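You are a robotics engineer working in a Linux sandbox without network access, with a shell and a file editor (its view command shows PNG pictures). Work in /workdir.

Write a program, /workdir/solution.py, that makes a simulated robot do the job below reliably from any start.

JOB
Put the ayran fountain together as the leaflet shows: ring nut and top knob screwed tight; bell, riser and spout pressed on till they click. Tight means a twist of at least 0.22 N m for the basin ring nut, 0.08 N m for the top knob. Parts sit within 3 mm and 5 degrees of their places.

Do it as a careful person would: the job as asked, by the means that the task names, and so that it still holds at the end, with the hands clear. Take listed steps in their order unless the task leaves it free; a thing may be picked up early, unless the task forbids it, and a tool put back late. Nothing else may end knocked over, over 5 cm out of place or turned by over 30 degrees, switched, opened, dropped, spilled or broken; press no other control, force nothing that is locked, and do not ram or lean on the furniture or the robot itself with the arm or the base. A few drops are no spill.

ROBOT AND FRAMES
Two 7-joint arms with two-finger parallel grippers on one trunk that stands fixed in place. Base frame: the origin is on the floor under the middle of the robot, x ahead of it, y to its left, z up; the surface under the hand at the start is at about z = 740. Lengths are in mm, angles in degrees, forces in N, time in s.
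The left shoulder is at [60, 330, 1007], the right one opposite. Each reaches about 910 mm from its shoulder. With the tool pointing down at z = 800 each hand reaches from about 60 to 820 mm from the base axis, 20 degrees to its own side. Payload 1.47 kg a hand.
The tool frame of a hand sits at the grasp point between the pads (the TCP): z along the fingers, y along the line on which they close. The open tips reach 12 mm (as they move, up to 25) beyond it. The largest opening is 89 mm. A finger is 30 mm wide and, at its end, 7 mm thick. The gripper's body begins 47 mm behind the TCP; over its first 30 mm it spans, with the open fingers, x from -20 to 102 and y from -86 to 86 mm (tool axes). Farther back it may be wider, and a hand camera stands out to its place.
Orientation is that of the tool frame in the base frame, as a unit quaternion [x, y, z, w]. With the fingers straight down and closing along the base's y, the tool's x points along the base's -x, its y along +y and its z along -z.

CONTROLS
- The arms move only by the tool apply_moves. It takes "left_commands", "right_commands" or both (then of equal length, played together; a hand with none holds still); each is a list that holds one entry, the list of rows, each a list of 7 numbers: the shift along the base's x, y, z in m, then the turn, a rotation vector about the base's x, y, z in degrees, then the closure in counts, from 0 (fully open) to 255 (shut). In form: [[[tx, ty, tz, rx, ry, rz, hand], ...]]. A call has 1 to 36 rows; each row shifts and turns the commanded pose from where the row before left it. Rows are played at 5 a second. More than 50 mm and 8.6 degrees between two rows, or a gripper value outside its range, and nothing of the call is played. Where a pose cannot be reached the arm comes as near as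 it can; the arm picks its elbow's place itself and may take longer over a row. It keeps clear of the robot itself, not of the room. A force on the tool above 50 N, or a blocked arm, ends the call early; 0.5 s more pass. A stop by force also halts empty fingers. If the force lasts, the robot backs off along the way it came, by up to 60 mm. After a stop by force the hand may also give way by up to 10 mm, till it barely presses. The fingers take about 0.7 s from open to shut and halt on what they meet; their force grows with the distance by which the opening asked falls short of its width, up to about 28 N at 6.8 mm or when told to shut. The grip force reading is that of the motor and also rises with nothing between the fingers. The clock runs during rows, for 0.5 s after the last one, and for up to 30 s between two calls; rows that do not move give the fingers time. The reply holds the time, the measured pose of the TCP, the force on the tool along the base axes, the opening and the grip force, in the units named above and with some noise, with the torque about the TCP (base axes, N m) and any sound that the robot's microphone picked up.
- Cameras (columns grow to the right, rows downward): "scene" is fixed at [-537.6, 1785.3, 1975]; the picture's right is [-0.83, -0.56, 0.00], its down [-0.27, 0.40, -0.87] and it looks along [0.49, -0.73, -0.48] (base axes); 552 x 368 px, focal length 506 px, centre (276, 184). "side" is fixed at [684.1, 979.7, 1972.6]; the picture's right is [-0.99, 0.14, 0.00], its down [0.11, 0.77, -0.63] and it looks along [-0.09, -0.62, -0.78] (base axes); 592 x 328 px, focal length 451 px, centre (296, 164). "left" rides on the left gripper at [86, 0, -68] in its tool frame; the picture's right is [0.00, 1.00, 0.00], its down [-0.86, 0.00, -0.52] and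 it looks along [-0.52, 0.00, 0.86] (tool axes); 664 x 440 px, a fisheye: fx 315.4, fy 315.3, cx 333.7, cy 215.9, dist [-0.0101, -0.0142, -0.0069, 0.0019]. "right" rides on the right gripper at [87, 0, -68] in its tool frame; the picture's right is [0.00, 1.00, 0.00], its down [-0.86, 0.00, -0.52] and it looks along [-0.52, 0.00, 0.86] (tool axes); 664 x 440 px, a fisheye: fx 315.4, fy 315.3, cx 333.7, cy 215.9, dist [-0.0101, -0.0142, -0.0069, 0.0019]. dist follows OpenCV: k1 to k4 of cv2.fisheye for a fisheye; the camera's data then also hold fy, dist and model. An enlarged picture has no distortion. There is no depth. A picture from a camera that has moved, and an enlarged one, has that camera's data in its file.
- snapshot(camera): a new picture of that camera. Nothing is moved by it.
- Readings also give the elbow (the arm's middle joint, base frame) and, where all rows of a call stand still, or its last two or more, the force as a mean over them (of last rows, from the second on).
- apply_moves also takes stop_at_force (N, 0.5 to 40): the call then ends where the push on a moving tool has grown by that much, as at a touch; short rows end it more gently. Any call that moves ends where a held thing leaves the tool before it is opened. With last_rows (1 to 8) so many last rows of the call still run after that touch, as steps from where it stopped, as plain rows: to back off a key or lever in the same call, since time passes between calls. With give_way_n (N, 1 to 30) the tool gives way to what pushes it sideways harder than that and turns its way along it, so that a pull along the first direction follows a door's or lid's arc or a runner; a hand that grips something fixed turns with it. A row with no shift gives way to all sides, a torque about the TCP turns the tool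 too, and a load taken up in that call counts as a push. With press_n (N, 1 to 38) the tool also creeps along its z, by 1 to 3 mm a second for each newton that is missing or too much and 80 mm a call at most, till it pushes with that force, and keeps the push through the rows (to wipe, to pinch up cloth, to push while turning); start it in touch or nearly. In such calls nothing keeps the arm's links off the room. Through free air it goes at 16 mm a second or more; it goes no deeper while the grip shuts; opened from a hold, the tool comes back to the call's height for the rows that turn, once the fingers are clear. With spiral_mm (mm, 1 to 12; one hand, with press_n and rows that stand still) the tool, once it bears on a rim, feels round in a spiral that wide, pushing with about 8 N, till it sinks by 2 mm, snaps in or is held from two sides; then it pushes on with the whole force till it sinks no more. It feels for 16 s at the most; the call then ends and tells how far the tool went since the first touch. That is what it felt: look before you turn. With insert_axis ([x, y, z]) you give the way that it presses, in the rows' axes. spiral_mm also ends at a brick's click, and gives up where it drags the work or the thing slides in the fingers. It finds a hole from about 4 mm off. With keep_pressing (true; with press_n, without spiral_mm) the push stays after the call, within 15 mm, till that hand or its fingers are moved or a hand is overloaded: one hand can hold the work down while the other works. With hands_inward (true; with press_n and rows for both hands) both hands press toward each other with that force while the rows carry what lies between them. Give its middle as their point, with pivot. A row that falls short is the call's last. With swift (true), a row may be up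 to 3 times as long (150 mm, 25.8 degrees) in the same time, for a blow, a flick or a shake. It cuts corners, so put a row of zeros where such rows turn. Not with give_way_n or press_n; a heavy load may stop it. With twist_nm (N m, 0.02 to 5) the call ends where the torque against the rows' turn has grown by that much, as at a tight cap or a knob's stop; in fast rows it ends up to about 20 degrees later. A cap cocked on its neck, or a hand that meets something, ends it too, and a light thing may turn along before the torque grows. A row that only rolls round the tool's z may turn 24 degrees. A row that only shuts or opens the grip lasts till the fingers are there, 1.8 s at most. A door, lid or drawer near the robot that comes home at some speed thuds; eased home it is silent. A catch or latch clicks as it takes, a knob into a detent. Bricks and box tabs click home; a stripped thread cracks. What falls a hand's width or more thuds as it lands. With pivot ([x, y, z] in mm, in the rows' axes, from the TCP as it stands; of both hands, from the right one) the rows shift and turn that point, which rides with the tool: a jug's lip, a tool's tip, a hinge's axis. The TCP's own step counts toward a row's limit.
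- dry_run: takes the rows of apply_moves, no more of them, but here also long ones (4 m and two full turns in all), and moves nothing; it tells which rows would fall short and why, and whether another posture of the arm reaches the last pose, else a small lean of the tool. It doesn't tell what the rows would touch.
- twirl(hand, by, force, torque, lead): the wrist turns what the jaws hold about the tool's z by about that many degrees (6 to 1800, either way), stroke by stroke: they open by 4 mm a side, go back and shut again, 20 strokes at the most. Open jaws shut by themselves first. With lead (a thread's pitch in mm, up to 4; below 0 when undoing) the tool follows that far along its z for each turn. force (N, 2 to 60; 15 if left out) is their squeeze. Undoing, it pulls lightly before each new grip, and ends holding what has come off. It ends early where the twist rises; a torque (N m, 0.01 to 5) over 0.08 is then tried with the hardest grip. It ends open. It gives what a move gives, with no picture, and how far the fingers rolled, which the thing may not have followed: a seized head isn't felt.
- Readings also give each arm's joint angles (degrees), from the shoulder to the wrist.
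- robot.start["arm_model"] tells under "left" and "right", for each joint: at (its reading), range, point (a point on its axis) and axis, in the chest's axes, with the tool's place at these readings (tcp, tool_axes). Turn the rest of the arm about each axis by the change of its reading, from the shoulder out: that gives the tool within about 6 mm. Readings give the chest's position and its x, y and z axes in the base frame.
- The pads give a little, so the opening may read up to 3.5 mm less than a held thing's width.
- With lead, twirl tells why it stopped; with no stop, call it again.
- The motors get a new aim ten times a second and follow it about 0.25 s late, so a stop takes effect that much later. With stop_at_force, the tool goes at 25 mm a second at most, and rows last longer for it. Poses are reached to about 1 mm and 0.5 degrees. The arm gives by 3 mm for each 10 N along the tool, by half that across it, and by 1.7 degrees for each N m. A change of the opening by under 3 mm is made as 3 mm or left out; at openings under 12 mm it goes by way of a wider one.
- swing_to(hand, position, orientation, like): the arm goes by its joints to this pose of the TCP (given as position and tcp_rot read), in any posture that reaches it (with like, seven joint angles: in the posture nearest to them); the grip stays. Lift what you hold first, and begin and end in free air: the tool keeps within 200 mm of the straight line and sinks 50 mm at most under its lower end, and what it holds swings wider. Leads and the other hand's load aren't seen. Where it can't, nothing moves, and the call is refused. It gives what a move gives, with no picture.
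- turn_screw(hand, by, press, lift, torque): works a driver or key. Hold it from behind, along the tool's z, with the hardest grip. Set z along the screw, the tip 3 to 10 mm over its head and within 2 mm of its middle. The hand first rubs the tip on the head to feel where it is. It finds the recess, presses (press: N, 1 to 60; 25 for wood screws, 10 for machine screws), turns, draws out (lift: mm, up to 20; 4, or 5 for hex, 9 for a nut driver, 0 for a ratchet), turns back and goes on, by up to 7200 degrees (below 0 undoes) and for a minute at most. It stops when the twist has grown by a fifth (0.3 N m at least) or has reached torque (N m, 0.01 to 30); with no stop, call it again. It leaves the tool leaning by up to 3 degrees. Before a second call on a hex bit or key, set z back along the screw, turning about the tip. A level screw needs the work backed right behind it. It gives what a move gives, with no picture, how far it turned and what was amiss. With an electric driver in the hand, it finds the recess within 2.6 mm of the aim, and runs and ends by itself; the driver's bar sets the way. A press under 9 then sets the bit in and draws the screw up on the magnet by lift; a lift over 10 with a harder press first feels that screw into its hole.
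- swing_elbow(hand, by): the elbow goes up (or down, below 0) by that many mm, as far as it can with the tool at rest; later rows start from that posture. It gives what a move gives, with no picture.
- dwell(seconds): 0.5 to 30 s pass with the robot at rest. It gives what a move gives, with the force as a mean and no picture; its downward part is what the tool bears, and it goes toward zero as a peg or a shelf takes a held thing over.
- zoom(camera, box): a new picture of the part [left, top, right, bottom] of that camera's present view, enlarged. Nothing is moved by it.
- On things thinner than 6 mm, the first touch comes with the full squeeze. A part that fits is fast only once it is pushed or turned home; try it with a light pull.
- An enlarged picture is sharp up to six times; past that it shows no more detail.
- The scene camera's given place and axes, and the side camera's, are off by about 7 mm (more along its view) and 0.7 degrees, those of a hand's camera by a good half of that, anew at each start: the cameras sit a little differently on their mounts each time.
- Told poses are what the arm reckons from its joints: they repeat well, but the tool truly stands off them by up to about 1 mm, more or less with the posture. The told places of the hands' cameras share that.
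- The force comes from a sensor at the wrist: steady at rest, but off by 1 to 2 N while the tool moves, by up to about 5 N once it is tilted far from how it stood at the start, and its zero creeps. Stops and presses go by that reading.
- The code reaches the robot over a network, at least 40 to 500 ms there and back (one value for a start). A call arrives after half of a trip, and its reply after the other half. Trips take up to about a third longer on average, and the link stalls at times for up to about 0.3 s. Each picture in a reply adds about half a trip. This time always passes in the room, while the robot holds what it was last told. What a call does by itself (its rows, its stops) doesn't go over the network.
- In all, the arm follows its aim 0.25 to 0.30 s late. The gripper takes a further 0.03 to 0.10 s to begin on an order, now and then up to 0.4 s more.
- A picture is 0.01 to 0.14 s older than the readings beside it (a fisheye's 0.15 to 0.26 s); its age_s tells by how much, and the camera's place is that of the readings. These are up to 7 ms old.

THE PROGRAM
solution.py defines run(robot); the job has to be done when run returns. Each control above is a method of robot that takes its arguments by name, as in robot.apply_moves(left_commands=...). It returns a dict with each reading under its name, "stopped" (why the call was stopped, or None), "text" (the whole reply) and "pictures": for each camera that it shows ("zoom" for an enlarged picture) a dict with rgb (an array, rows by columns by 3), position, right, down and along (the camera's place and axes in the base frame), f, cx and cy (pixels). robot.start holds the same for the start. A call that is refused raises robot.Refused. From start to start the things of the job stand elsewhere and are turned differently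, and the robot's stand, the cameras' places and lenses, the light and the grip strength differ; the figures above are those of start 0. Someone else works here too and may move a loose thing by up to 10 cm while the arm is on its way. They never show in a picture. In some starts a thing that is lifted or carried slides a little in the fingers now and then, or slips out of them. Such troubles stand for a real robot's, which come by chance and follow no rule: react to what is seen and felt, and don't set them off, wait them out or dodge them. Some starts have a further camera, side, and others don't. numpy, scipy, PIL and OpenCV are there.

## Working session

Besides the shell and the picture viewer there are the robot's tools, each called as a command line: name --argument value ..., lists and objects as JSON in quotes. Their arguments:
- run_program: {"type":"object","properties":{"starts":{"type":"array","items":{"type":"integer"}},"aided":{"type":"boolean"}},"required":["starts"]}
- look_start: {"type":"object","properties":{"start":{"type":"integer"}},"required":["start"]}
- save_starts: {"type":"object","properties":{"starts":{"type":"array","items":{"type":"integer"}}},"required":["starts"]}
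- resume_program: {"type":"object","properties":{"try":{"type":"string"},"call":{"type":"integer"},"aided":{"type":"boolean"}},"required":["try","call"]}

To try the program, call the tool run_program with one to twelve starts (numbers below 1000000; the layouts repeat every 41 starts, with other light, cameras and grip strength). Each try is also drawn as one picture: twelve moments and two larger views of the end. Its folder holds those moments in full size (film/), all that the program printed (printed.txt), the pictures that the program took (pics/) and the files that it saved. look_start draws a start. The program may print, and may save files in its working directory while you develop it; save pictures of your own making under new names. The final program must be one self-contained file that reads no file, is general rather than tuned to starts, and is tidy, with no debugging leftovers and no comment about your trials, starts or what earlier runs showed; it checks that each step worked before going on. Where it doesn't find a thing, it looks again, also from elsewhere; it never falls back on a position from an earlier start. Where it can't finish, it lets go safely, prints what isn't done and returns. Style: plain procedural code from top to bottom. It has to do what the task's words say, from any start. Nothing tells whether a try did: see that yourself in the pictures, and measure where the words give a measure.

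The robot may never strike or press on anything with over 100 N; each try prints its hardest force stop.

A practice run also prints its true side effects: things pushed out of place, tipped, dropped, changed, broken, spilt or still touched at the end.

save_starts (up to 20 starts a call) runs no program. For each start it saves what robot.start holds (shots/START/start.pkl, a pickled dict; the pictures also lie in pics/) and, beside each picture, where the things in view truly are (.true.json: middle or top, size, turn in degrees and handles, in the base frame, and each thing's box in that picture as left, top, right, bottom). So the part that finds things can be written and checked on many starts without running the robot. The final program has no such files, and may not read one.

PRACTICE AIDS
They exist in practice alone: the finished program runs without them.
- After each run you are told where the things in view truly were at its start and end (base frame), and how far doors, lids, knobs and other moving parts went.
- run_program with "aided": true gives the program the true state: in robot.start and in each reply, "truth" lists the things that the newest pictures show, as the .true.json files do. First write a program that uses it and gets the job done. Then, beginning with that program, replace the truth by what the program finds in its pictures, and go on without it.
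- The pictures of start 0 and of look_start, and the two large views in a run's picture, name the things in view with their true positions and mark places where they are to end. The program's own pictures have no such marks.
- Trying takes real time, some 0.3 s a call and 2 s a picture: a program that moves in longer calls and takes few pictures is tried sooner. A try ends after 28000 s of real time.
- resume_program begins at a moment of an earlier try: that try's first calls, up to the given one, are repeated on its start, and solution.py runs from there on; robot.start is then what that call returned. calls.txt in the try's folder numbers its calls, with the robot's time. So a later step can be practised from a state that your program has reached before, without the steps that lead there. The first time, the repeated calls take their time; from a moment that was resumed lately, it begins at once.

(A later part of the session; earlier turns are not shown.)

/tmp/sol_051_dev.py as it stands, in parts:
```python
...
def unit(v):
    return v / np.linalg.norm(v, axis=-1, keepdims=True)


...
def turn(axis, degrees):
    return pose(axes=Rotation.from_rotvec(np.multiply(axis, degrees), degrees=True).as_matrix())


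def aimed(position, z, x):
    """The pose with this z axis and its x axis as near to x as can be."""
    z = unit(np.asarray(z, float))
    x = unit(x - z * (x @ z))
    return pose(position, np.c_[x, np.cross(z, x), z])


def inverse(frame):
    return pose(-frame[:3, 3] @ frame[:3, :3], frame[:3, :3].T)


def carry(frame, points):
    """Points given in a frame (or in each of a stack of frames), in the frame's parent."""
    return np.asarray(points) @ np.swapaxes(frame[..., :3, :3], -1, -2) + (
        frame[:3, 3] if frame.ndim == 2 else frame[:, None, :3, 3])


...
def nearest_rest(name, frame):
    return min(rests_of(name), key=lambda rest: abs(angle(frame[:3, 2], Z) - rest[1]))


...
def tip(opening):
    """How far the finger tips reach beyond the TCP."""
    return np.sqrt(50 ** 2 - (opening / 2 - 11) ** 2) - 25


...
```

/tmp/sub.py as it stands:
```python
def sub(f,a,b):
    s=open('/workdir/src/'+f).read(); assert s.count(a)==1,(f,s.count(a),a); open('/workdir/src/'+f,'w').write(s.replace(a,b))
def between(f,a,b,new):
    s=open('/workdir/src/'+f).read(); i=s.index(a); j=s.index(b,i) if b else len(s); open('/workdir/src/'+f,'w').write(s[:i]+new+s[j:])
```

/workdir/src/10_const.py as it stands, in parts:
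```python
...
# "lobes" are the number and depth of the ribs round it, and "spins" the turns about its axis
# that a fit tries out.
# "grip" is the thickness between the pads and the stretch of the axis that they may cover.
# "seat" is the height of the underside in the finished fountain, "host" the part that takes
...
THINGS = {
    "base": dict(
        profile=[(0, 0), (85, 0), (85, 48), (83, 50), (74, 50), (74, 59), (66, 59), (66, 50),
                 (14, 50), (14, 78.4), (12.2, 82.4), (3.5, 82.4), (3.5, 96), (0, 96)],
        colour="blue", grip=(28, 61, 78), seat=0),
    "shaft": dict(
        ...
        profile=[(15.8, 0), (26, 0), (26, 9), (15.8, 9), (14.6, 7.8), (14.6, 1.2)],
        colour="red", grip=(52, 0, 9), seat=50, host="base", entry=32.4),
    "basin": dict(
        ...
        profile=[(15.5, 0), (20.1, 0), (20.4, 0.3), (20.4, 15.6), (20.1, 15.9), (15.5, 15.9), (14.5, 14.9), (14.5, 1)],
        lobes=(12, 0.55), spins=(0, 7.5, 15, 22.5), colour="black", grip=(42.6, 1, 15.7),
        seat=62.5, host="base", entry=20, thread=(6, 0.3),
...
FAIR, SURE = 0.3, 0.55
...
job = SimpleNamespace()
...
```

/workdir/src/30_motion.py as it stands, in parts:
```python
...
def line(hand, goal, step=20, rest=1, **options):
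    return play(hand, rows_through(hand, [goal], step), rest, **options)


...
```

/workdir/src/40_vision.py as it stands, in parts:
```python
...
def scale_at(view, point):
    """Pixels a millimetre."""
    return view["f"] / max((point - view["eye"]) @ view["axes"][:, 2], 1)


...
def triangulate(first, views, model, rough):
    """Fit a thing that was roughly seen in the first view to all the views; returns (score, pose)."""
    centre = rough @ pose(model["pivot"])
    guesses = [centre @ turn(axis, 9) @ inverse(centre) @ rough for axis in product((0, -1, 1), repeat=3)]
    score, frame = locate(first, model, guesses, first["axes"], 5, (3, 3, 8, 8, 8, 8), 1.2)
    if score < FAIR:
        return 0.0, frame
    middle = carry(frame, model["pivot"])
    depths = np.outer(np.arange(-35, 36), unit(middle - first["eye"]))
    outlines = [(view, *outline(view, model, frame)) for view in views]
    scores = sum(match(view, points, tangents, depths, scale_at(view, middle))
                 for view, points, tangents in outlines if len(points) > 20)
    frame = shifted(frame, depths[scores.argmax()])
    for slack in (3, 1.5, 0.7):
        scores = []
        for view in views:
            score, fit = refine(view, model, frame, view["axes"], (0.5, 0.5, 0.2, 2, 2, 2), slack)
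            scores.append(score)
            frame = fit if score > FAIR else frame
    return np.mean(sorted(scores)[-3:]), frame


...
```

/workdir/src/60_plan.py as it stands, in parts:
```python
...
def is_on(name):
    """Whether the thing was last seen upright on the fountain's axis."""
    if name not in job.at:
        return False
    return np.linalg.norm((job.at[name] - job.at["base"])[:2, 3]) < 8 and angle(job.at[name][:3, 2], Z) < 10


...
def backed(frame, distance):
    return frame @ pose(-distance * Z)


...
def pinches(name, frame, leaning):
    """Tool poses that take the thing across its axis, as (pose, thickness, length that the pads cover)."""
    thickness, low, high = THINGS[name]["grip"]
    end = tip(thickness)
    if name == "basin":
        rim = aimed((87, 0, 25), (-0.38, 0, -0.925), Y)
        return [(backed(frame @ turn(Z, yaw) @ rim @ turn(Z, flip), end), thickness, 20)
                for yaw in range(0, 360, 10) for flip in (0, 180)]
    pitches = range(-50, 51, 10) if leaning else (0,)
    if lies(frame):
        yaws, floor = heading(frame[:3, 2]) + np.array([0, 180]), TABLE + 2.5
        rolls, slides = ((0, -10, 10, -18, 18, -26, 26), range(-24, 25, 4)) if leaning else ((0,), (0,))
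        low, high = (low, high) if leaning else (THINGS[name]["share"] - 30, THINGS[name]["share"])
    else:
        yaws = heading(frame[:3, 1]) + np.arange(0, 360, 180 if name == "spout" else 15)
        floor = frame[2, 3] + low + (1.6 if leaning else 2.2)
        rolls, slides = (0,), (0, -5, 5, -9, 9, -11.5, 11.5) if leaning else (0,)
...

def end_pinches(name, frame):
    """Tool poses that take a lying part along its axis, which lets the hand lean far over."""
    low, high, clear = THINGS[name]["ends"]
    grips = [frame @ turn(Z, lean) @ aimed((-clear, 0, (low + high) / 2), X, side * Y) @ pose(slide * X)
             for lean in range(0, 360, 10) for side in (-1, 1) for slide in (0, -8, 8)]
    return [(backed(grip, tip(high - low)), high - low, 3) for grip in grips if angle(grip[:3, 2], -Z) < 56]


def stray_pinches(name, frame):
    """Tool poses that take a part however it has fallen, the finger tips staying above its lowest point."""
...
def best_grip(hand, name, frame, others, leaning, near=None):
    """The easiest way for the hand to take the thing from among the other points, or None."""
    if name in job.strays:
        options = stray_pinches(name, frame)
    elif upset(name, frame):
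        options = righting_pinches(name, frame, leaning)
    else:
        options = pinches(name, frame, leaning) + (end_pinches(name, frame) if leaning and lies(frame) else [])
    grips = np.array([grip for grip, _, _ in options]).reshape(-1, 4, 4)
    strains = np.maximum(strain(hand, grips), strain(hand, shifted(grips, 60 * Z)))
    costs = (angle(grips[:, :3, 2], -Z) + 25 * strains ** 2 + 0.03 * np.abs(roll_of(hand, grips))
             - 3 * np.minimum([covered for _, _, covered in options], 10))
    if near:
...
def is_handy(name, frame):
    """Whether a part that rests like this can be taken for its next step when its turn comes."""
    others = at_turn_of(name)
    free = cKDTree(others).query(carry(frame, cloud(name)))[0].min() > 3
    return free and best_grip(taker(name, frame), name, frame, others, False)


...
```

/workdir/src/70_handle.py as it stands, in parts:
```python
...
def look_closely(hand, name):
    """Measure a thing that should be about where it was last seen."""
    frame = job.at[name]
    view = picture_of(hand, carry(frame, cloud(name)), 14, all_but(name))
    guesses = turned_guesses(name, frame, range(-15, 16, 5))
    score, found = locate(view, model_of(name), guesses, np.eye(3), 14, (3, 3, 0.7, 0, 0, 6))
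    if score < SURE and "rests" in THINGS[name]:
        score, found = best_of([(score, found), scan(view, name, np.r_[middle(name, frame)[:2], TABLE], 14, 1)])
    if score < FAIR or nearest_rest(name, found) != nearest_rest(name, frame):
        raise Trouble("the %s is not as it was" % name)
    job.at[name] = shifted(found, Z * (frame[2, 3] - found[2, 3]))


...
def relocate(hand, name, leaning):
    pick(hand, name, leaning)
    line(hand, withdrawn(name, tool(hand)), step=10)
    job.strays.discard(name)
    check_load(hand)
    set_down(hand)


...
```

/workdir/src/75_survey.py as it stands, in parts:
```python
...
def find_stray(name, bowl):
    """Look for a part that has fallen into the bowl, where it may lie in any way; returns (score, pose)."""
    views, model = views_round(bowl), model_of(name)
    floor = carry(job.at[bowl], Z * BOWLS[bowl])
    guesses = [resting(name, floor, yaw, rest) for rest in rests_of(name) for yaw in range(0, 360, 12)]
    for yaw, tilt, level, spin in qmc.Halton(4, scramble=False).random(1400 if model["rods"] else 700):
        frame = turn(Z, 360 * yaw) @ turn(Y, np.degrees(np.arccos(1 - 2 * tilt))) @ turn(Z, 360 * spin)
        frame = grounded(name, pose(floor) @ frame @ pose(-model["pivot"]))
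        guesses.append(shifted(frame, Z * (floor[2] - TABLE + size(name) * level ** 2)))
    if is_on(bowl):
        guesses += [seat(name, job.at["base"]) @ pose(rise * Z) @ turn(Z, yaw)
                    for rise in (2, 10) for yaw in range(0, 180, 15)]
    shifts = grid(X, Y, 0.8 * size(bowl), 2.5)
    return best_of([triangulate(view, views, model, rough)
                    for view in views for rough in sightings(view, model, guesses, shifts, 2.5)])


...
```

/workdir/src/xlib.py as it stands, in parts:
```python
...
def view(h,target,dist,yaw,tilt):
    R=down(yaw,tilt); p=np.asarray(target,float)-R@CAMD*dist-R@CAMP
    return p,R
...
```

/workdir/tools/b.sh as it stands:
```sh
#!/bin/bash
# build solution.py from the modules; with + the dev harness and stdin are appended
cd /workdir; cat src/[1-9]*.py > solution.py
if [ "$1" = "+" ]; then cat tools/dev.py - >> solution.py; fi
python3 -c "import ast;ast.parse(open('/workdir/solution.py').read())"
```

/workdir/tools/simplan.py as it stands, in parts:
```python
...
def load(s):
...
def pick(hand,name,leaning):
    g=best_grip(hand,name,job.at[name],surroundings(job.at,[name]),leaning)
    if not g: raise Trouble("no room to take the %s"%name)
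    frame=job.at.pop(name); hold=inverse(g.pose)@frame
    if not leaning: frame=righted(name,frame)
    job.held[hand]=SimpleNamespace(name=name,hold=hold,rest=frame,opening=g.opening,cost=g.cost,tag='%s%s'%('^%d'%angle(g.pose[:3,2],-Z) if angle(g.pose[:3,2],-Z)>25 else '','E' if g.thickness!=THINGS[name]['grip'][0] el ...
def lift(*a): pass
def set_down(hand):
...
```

```bash
cd /workdir; cat > /tmp/e.py <<'E'
exec(open('/tmp/sub.py').read())
sub('60_plan.py','''    if name == "basin":
        rim = aimed((87, 0, 25), (-0.38, 0, -0.925), Y)
        return [(backed(frame @ turn(Z, yaw) @ rim @ turn(Z, flip), end), thickness, 20)
                for yaw in range(0, 360, 10) for flip in (0, 180)]
''','')
sub('60_plan.py','''def end_pinches(name, frame):''','''def wall_pinches(frame):
    """Tool poses that take the basin by its wall."""
    thickness, wall = THINGS["basin"]["grip"][0], aimed((87, 0, 25), (-0.38, 0, -0.925), Y)
    return [(backed(frame @ turn(Z, yaw) @ wall @ turn(Z, flip), tip(thickness)), thickness, 20)
            for yaw in range(0, 360, 10) for flip in (0, 180)]


def end_pinches(name, frame):''')
sub('60_plan.py','''    if name in job.strays:
        options = stray_pinches(name, frame)
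''','''    if name == "basin":
        options = wall_pinches(frame)
    elif name in job.strays:
        options = stray_pinches(name, frame)
''')
sub('75_survey.py','''        frame = turn(Z, 360 * yaw) @ turn(Y, np.degrees(np.arccos(1 - 2 * tilt))) @ turn(Z, 360 * spin)
''','''        upward = 1 - tilt * (1 if "reversible" in THINGS[name] else 2)
        frame = turn(Z, 360 * yaw) @ turn(Y, np.degrees(np.arccos(upward))) @ turn(Z, 360 * spin)
''')
sub('10_const.py','''colour="red", grip=(52, 0, 9), seat=50,''','''reversible=True, colour="red", grip=(52, 0, 9), seat=50,''')
sub('10_const.py','''spins=(0, 7.5, 15, 22.5), colour="black",''','''spins=(0, 7.5, 15, 22.5), reversible=True, colour="black",''')
sub('10_const.py','''# that a fit tries out.
''','''# that a fit tries out.  A "reversible" thing is the same either way up.
''')
sub('70_handle.py','''    if score < FAIR or nearest_rest(name, found) != nearest_rest(name, frame):
        raise''','''    if score < FAIR or nearest_rest(name, found) != nearest_rest(name, frame):
        if is_on(name) and name not in job.built:
            del job.at[name]
        raise''')
E
python3 /tmp/e.py; tools/b.sh; cat tools/sp.sh; python3 tools/unused.py; awk 'length>120{print FILENAME": "FNR}' src/[1-9]*.py
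```

```text
#!/bin/bash
cd /workdir; (OMP_NUM_THREADS=1 python3 tools/simplan.py $1 $(seq 0 20) > /tmp/p0.txt 2>&1 &  OMP_NUM_THREADS=1 python3 tools/simplan.py $1 $(seq 21 40) > /tmp/p1.txt 2>&1; wait); cat /tmp/p0.txt /tmp/p1.txt | grep -E "${2:-.}" | cut -c1-150
shadows posture {'line'}
shadows hidden {'tool'}
shadows nearest_edges {'line'}
shadows triangulate {'middle'}
shadows picture_of {'size'}
long [] lines 1751
```

```bash
cd /workdir; time tools/sp.sh 0 "FAIL|SAME|HIT|Error"; tail -3 /tmp/p0.txt | cut -c1-200; wc -l /tmp/p0.txt /tmp/p1.txt
```

```text
AttributeError: type object 'R' has no attribute 'apply_moves'
AttributeError: type object 'R' has no attribute 'apply_moves'
  File "<string>", line 361, in play
  File "<string>", line 236, in call
AttributeError: type object 'R' has no attribute 'apply_moves'
 11 /tmp/p0.txt
 11 /tmp/p1.txt
 22 total
real	0m1.484s
user	0m2.674s
sys	0m0.140s
```

```bash
cd /workdir; cat tools/simplan.py | cut -c1-220; cat /tmp/p0.txt; sed -n 1,158p src/30_motion.py
```

```text
import sys,pickle,json,time,glob
sys.path.insert(0,'/workdir')
import numpy as np
src=''.join(open(f).read() for f in sorted(glob.glob('/workdir/src/[1-9]*.py')))
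NAMES={"base":"fountain base","gasket":"basin gasket","basin":"copper basin","ring nut":"basin ring nut","impeller":"pump impeller","bell":"pump bell","riser":"riser tube","dish":"foam dish","spout":"twin spout","knob":"
exec(src)
class R:
    start=pickle.load(open('/workdir/shots/0/start.pkl','rb'))
    class Refused(Exception): pass
def truth(s):
    T={}
    for f in glob.glob(f'/workdir/shots/{s}/pics/*.true.json')+glob.glob(f'/workdir/shots/{s+41}/pics/*.true.json'):
        t=json.load(open(f)); t=t.get('things',t) if isinstance(t,dict) else t
        for x in t: T.setdefault(x['name'],x)
    return T
def load(s):
    begin(R); T=truth(s)
    for n,tn in NAMES.items():
        if tn not in T: continue
        t=T[tn]; c=np.array(t['centre'],float)
        if n=='leaflet':
            F=pose([*c[:2],TABLE])@turn(Z,t['yaw']+90); job.at[n]=F@pose(-94*X); continue
        yaw={'spout':t['yaw']-90,'riser':t['yaw']+(-62 if s%2 else 62)}.get(n,t['yaw'])
        job.at[n]=resting(n,np.r_[c[:2],TABLE],yaw,rests_of(n)[int(t['tilt']>45)])
    places = np.array([frame[:2, 3] for frame in job.at.values()])
    job.zone = np.array([places.min(0) - 40, places.max(0) + 40])
EV=[]
def pick(hand,name,leaning):
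    g=best_grip(hand,name,job.at[name],surroundings(job.at,[name]),leaning)
    if not g: raise Trouble("no room to take the %s"%name)
    frame=job.at.pop(name); hold=inverse(g.pose)@frame
    if not leaning: frame=righted(name,frame)
    job.held[hand]=SimpleNamespace(name=name,hold=hold,rest=frame,opening=g.opening,cost=g.cost,tag='%s%s'%('^%d'%angle(g.pose[:3,2],-Z) if angle(g.pose[:3,2],-Z)>25 else '','E' if g.thickness!=THINGS[name]['grip'][0] el
def lift(*a): pass
def set_down(hand):
    load=job.held[hand]; spot=free_spot(hand); job.held.pop(hand); job.at[load.name]=settled(load.name,spot)
    EV.append('%s:%s%s'%(hand[0],load.name+load.tag,'' if spot is not load.rest else '(SAME)'))
def slide_base():
    hand=easier_hand('base'); pick(hand,'base',True); old=job.held.pop(hand).rest; job.at['base']=job.site
    track=[carry(f,cloud('base')) for f in np.linspace(old,job.site,8)]
    hit=[n for n in job.at if n!='base' and not is_on(n) and cKDTree(np.vstack(track)).query(carry(job.at[n],cloud(n)))[0].min()<3]
    EV.append('slide%s%d%s'%(hand[0],apart(old,job.site),'HIT%s'%hit if hit else ''))
def mount(name):
    if name not in job.at: job.built.append(name); return
    make_handy(name)
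    pick(taker(name,job.at[name]),name,False); job.held.clear(); job.at[name]=seat(name,job.at['base']); job.built.append(name)
def disturb(rng):
    for _ in range(100):
        n=rng.choice([n for n in job.at if n in ORDER]); a=rng.uniform(0,6.28); f=shifted(job.at[n],rng.uniform(40,100)*np.array([np.cos(a),np.sin(a),0]))
        if cKDTree(surroundings(job.at,[n])[:,:2]).query(carry(f,cloud(n))[:,:2])[0].min()>15 and min(np.linalg.norm(f[:2,3]-job.shoulder[h][:2]) for h in job.shoulder)<790 and f[0,3]>300:
            job.at[n]=f; return n
if __name__=='__main__':
    seed=int(sys.argv[1])
    for s in map(int,sys.argv[2:]):
        load(s); EV.clear(); t=time.process_time(); rng=np.random.default_rng(seed*100+s)
        for _ in range(3*(seed>0)): disturb(rng)
        try:
            lay_out(); EV.append('|')
            for n in ORDER: mount(n)
            res=''
        except Trouble as e: res='FAIL %s'%e
        print(s,res,' '.join(EV),'site %d,%d'%tuple(job.site[:2,3]),'%.0fs'%(time.process_time()-t),flush=True)
Traceback (most recent call last):
  File "/workdir/tools/simplan.py", line 58, in <module>
    lay_out(); EV.append('|')
    ~~~~~~~^^
  File "<string>", line 1709, in lay_out
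  File "<string>", line 1283, in make_handy
  File "<string>", line 1203, in relocate
  File "<string>", line 368, in line
  File "<string>", line 361, in play
  File "<string>", line 236, in call
AttributeError: type object 'R' has no attribute 'apply_moves'
# ------------------------------------------------------------------ the arms
def call(control, **arguments):
    reply = getattr(job.robot, control)(**arguments)
    if "left_position" in reply:
        job.reading = reply
    heard = reply["text"].partition("heard:")[2].partition("\n")[0]
    job.loose = max(0, job.loose + heard.count("pop") - heard.count("snap"))
    return reply


def other(hand):
    return HELPER if hand == BUILDER else BUILDER


def tool(hand):
    return pose(job.reading[hand + "_position"], Rotation.from_quat(job.reading[hand + "_tcp_rot"]).as_matrix())


def force(hand):
    return np.array(job.reading[hand + "_wrist_force"])


def joints(hand):
    return job.reading[hand + "_joint angles"]


def width(hand):
    return job.reading[hand + "_gripper_width"]


def tip(opening):
    """How far the finger tips reach beyond the TCP."""
    return np.sqrt(50 ** 2 - (opening / 2 - 11) ** 2) - 25


def hand_boxes(opening):
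    """The hand as boxes (low corner, high corner) in its tool frame."""
    inner, end = opening / 2, tip(opening)
    knuckle = 53 + 0.37 * opening
    finger = [((-15, inner, end - 42), (15, inner + 7.5, end)), ((-8, inner, end - 45), (8, inner + 14, end - 11)),
              ((-14, inner, end - 62), (14, inner + 22, end - 39)), ((-8, inner, end - 95), (8, knuckle, end - 56))]
    mirrored = [((a[0], -b[1], a[2]), (b[0], -a[1], b[2])) for a, b in finger]
    body = [((-24, -51, -90), (24, 51, -47)), ((-38, -51, -185), (38, 51, -90)), ((-48, -51, -260), (48, 51, -185)),
            ((-56, -20, -120), (-30, 20, -83)), ((40, -14, -100), (106, 14, -66))]
    return np.array(finger + mirrored + body, float)


def posture(hand, positions, along):
    """The elbow-up arm that has its TCP at these positions and its tool along these directions.

    Returns the wrist, its distance from the shoulder, the forearm's direction, and the
    direction across the tool from which the last joint counts its roll.
    """
    flange = positions - 247 * along - job.shoulder[hand]
    forearm = unit(flange * (1, 1, 0))
    for _ in range(4):
        outward = unit(forearm - along * dot(forearm, along))
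        wrist = flange - 76 * outward
        stretch = np.linalg.norm(wrist, axis=-1, keepdims=True)
        dip = np.arccos(np.clip((stretch ** 2 + 351.2 ** 2 - 297.7 ** 2) / (2 * stretch * 351.2), -1, 1)) + 0.222
        line = wrist / stretch
        forearm = line * np.cos(dip) - unit(Z - line * line[..., 2:]) * np.sin(dip)
    return wrist + job.shoulder[hand], stretch[..., 0], forearm, outward


def roll_of(hand, frames):
    outward = posture(hand, frames[..., :3, 3], frames[..., :3, 2])[3]
    return np.degrees(np.arctan2(dot(outward, frames[..., :3, 1]), dot(outward, frames[..., :3, 0])))[..., 0]


def strain(hand, frames):
    """How near the poses bring the arm to its limits; it cannot be relied on from 1 up."""
    wrist, stretch, forearm, _ = posture(hand, frames[..., :3, 3], frames[..., :3, 2])
    bend = angle(forearm, frames[..., :3, 2])
    to_other_arm = np.linalg.norm((wrist - job.shoulder[other(hand)] - 120 * X)[..., :2], axis=-1)
    nearness = [(stretch - 590) / 50, (260 - stretch) / 50, (40 - bend) / 20, (bend - 105) / 20,
                (np.abs(roll_of(hand, frames)) - 105) / 40, (240 - to_other_arm) / 60]
    return np.clip(np.max(nearness, axis=0), 0, None)


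def rolled(hand, position, along, roll):
    """The tool pose with the last joint at about this roll; at 0 the camera is on the far side."""
    return aimed(position, along, posture(hand, position, along)[3]) @ turn(Z, -roll)


def glide(hand, start, goal, first_roll):
    """Poses along a straight line, turning the way that the last joint allows."""
    last_roll = roll_of(hand, goal)
    span = max(np.linalg.norm(goal[:3, 3] - start[:3, 3]) / 28,
               (abs(last_roll - first_roll) + angle(start[:3, 2], goal[:3, 2])) / 5)
    parts = np.linspace(0, 1, int(span) + 3)[1:]
    parts = 0.5 * parts + 0.25 * (1 - np.cos(np.pi * parts))
    blends = [start + t * (goal - start) for t in parts]
    return [rolled(hand, blend[:3, 3], unit(blend[:3, 2]), first_roll + t * (last_roll - first_roll))
            for t, blend in zip(parts, blends)]


def present_roll(hand):
    joint = joints(hand)[6] * SIDE[hand]
    roll = roll_of(hand, tool(hand))
    return roll + 360 * round((joint - roll) / 360)


def elbow_up_joints(hand, frame):
    """Roughly the joint angles that hold the tool at this pose with the elbow on top."""
    wrist, _, forearm, _ = posture(hand, frame[:3, 3], frame[:3, 2])
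    ahead = unit((wrist - job.shoulder[hand]) * (1, 1, 0))
    aside, elbow = np.cross(Z, ahead), wrist - 351.2 * forearm - job.shoulder[hand]
    lean = heading((elbow[2], elbow @ ahead)) - 5
    twist = heading((frame[:3, 2] @ np.cross(aside, forearm), frame[:3, 2] @ aside))
    return (-SIDE[hand] * heading(ahead), lean, 0, angle(unit(elbow), forearm), -SIDE[hand] * twist,
            angle(forearm, frame[:3, 2]), SIDE[hand] * roll_of(hand, frame))


def rows_through(hand, frames, longest=40):
    rows = []
    for a, b in zip([tool(hand), *frames], frames):
        shift, rotation = b[:3, 3] - a[:3, 3], turn_between(a, b)
        count = int(max(np.linalg.norm(shift) / longest, np.linalg.norm(rotation) / 8.4)) + 1
        rows += [[*(shift / 1000 / count), *(rotation / count)]] * count
    return rows


def play(hand, rows, rest=0, **options):
    """Play rows of shift and turn, then rest for some rows; returns the last reply."""
    rows = [[*map(float, row), job.closure[hand]] for row in rows + [[0] * 6] * rest]
    for first in range(0, len(rows), 36):
        reply = call("apply_moves", **{hand + "_commands": [rows[first:first + 36]]}, **options)
        if reply["stopped"]:
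            break
    return reply


def line(hand, goal, step=20, rest=1, **options):
    return play(hand, rows_through(hand, [goal], step), rest, **options)


def settle(hand, goal, tolerance=0.45):
    """Work the last bit of error out of the tool's pose; the joints stick a little."""
    for _ in range(5):
        error = np.r_[goal[:3, 3] - tool(hand)[:3, 3], turn_between(tool(hand), goal)]
        if np.linalg.norm(error * (1, 1, 0.5, 0.6, 0.6, 0.2)) < tolerance:
            return
        play(hand, [list(0.7 * error * (1e-3, 1e-3, 1e-3, 1, 1, 1))], 2)


def swing(hand, goal, like):
    """Go to the goal by the joints, in the posture nearest to these angles."""
    call("swing_to", hand=hand, position=goal[:3, 3].tolist(), like=[float(joint) for joint in like],
         orientation=Rotation.from_matrix(goal[:3, :3]).as_quat().tolist())


def set_opening(hand, opening):
    job.closure[hand] = int(np.clip(round((OPEN - opening) / 0.349), 0, 255))
    play(hand, [], 1)
    return width(hand)
```

```bash
cd /workdir; python3 - <<'E'
s=open('tools/simplan.py').read()
s=s.replace("def lift(*a): pass\n","def lift(*a): pass\ndef relocate(hand,name,leaning):\n    pick(hand,name,leaning); set_down(hand)\n")
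s=s.replace("'' if spot is not load.rest else '(SAME)'","'' if is_handy(load.name,job.at[load.name]) else '(UNHANDY)'")
open('tools/simplan.py','w').write(s)
E
grep -n "line\b" src/40_vision.py | grep -v outline | cut -c1-150; grep -n "def hidden" -A22 src/40_vision.py | grep -n "tool"; grep -n "size" src/50_camera.py; time tools/sp.sh 0 "FAIL|UNH|HIT|Error"; wc -l /tmp/p0.txt /tmp/p1.txt
```

```text
58:    def add_line(a, b):
82:                add_line((r + crest) * out + z * Z, (r1 + crest) * out + z1 * Z)
86:            add_line(a + aside, b + aside)
169:    line = (pixels[:, None] + normal[:, None] * steps[:, None]).astype(np.float32)
170:    colours = cv2.remap(view["smooth"], line[..., 0], line[..., 1], cv2.INTER_LINEAR,
4:43-    for tool, boxes in view["hands"]:
5:44-        local, eye = carry(inverse(tool), points), carry(inverse(tool), view["eye"])
13:    size = lens["rgb"].shape[1::-1]
15:    low = np.clip((pixels - border).min(0), 0, np.subtract(size, 40))
16:    high = np.clip((pixels + border).max(0), low + 40, size)
  21 /tmp/p0.txt
  20 /tmp/p1.txt
  41 total
real	0m58.783s
user	1m50.302s
sys	0m0.377s
```

```bash
cd /workdir; cat > /tmp/e.py <<'E'
exec(open('/tmp/sub.py').read())
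sub('30_motion.py','''        line = wrist / stretch
        forearm = line * np.cos(dip) - unit(Z - line * line[..., 2:]) * np.sin(dip)
''','''        reach = wrist / stretch
        forearm = reach * np.cos(dip) - unit(Z - reach * reach[..., 2:]) * np.sin(dip)
''')
sub('40_vision.py','''    line = (pixels[:, None]''','''    probes = (pixels[:, None]''')
sub('40_vision.py','''line[..., 0], line[..., 1], cv2.INTER_LINEAR,''','''probes[..., 0], probes[..., 1], cv2.INTER_LINEAR,''')
sub('40_vision.py','''    for tool, boxes in view["hands"]:
        local, eye = carry(inverse(tool), points), carry(inverse(tool), view["eye"])''','''    for frame, boxes in view["hands"]:
        local, eye = carry(inverse(frame), points), carry(inverse(frame), view["eye"])''')
sub('40_vision.py','''    middle = carry(frame, model["pivot"])
    depths = np.outer(np.arange(-35, 36), unit(middle - first["eye"]))''','''    pivot = carry(frame, model["pivot"])
    depths = np.outer(np.arange(-35, 36), unit(pivot - first["eye"]))''')
sub('40_vision.py','scale_at(view, middle))','scale_at(view, pivot))')
sub('50_camera.py','''    size = lens["rgb"]''','''    extent = lens["rgb"]''')
sub('50_camera.py','np.subtract(size, 40)','np.subtract(extent, 40)')
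sub('50_camera.py','low + 40, size)','low + 40, extent)')
E
python3 /tmp/e.py; sed -n 30,52p src/40_vision.py; sed -n 162,182p src/40_vision.py; cat src/50_camera.py; tools/b.sh; python3 tools/unused.py; tools/sp.sh 1 "FAIL|UNH|HIT|Error"
```

```text
def behind_box(low, high, points, eye):
    """Which points a box hides from the eye, all in the box's frame."""
    span = eye - points + 1e-9
    ends = np.stack([(low - points) / span, (high - points) / span])
    enter, leave = ends.min(0).max(1), ends.max(0).min(1)
    return (enter < leave) & (leave > 0) & (enter < 1)


def hidden(view, points):
    """Which points (base frame) the hands and what else stands in the view hide."""
    result = np.zeros(len(points), bool)
    for frame, boxes in view["hands"]:
        local, eye = carry(inverse(frame), points), carry(inverse(frame), view["eye"])
        for low, high in boxes:
            result |= behind_box(low, high, local, eye)
    for name, frame in view["screens"]:
        back = inverse(frame)
        result |= behind_solid(model_of(name)["solid"], carry(back, points), carry(back, view["eye"]))
    return result


            results.append((scores.max(), shifted(guess, shifts[scores.argmax()])))
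    return sorted(results, key=lambda result: -result[0])


def nearest_edges(view, pixels, normal, reach):
    """How far along each normal the most telling edge lies, in pixels, and how strong it is."""
    steps = np.arange(-reach - 1, reach + 1.01, 0.5)
    probes = (pixels[:, None] + normal[:, None] * steps[:, None]).astype(np.float32)
    colours = cv2.remap(view["smooth"], probes[..., 0], probes[..., 1], cv2.INTER_LINEAR,
                        borderMode=cv2.BORDER_REPLICATE)
    slope, steps = np.linalg.norm(colours[:, 4:] - colours[:, :-4], axis=2) / 2, steps[3:-3]
    before, here, after = slope[:, :-2], slope[:, 1:-1], slope[:, 2:]
    peaks = here * (here >= before) * (here >= after)
    k = np.arange(len(pixels)), (peaks / (peaks + 10) * np.exp(-0.5 * (steps / (0.6 * reach)) ** 2)).argmax(1)
    fine = 0.5 * (before[k] - after[k]) / np.minimum(before[k] - 2 * here[k] + after[k], -1e-6)
    return steps[k[1]] + 0.5 * np.clip(fine, -0.5, 0.5), peaks[k]


def refine(view, model, frame, axes, spread, slack):
    """Pull the model onto the picture's edges; returns (score, pose).

# ---------------------------------------------------------- the hand cameras
def told_camera(picture):
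    axes = np.c_[picture["right"], picture["down"], picture["along"]]
    return pose(picture["position"], Rotation.from_matrix(axes).as_matrix())


def picture_of(hand, points, margin, screens=()):
    """An enlarged picture that covers the points (base frame) and a margin round them, ready for fitting."""
    lens = job.lens[hand]
    local = carry(inverse(tool(hand) @ job.camera[hand]), points)
    off_axis = np.hypot(local[:, :1], local[:, 1:2]) + 1e-9
    pixels = (lens["cx"], lens["cy"]) + lens["f"] * np.arctan2(off_axis, local[:, 2:]) * local[:, :2] / off_axis
    extent = lens["rgb"].shape[1::-1]
    border = lens["f"] * margin / np.linalg.norm(local, axis=1, keepdims=True)
    low = np.clip((pixels - border).min(0), 0, np.subtract(extent, 40))
    high = np.clip((pixels + border).max(0), low + 40, extent)
    picture = call("zoom", camera=hand, box=[int(v) for v in (*low, *high)])["pictures"]["zoom"]
    camera = tool(hand) @ job.camera[hand]
    rgb = np.ascontiguousarray(picture["rgb"], np.uint8)
    hands = [(tool(h), hand_boxes(width(h))[:-1 if h == hand else None]) for h in (BUILDER, HELPER)]
    return dict(rgb=rgb, smooth=cv2.GaussianBlur(rgb.astype(np.float32), (0, 0), 1.2), fields={},
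                eye=camera[:3, 3], axes=camera[:3, :3], f=picture["f"], hands=hands,
                centre=np.array([picture["cx"], picture["cy"]]) - 0.5, screens=list(screens))


def calibrate(hand):
    """Measure how the camera sits on the hand, from the outline of the open fingers."""
    edges = [(np.multiply(a, (1, side, 1)), np.multiply(b, (1, side, 1)), 0)
             for a, b in FINGER_EDGES for side in (-1, 1)]
    fingers = dict(profile=[], rods=edges, solid=None, pivot=np.zeros(3))
    job.camera[hand] = job.told_mount[hand]
    view = picture_of(hand, carry(tool(hand), [(20, y, z) for y, z in ((-75, -30), (75, -30), (0, 15), (0, -55))]), 0)
    view["hands"] = []
    guesses = [shifted(tool(hand), depth * view["axes"][:, 2]) for depth in np.arange(-20, 20.1, 1.25)]
    score, seen = locate(view, fingers, guesses, view["axes"], 9, (3, 3, 3, 0.7, 0.7, 0.7), 0.7)
    job.camera[hand] = inverse(seen) @ tool(hand) @ job.told_mount[hand]
    return score


def begin(robot):
    job.robot, job.reading = robot, robot.start
    job.models, job.lens, job.told_mount, job.camera, job.shoulder = {}, {}, {}, {}, {}
    job.clouds, job.at, job.held, job.built = {}, {}, {}, ["base"]
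    job.closure, job.zone, job.blocked, job.strays, job.loose = {BUILDER: 0, HELPER: 0}, None, [], set(), 0
    for hand in (BUILDER, HELPER):
        job.shoulder[hand] = np.add(robot.start["chest position"], robot.start["arm_model"][hand]["point"][0])
        job.lens[hand] = robot.start["pictures"][hand]
        job.camera[hand] = job.told_mount[hand] = inverse(tool(hand)) @ told_camera(job.lens[hand])


long [] lines 1751
```

```bash
cd /workdir; tools/b.sh; cp solution.py /tmp/sol_053.py; tools/b.sh + </dev/null
```

```text
(no output)
```

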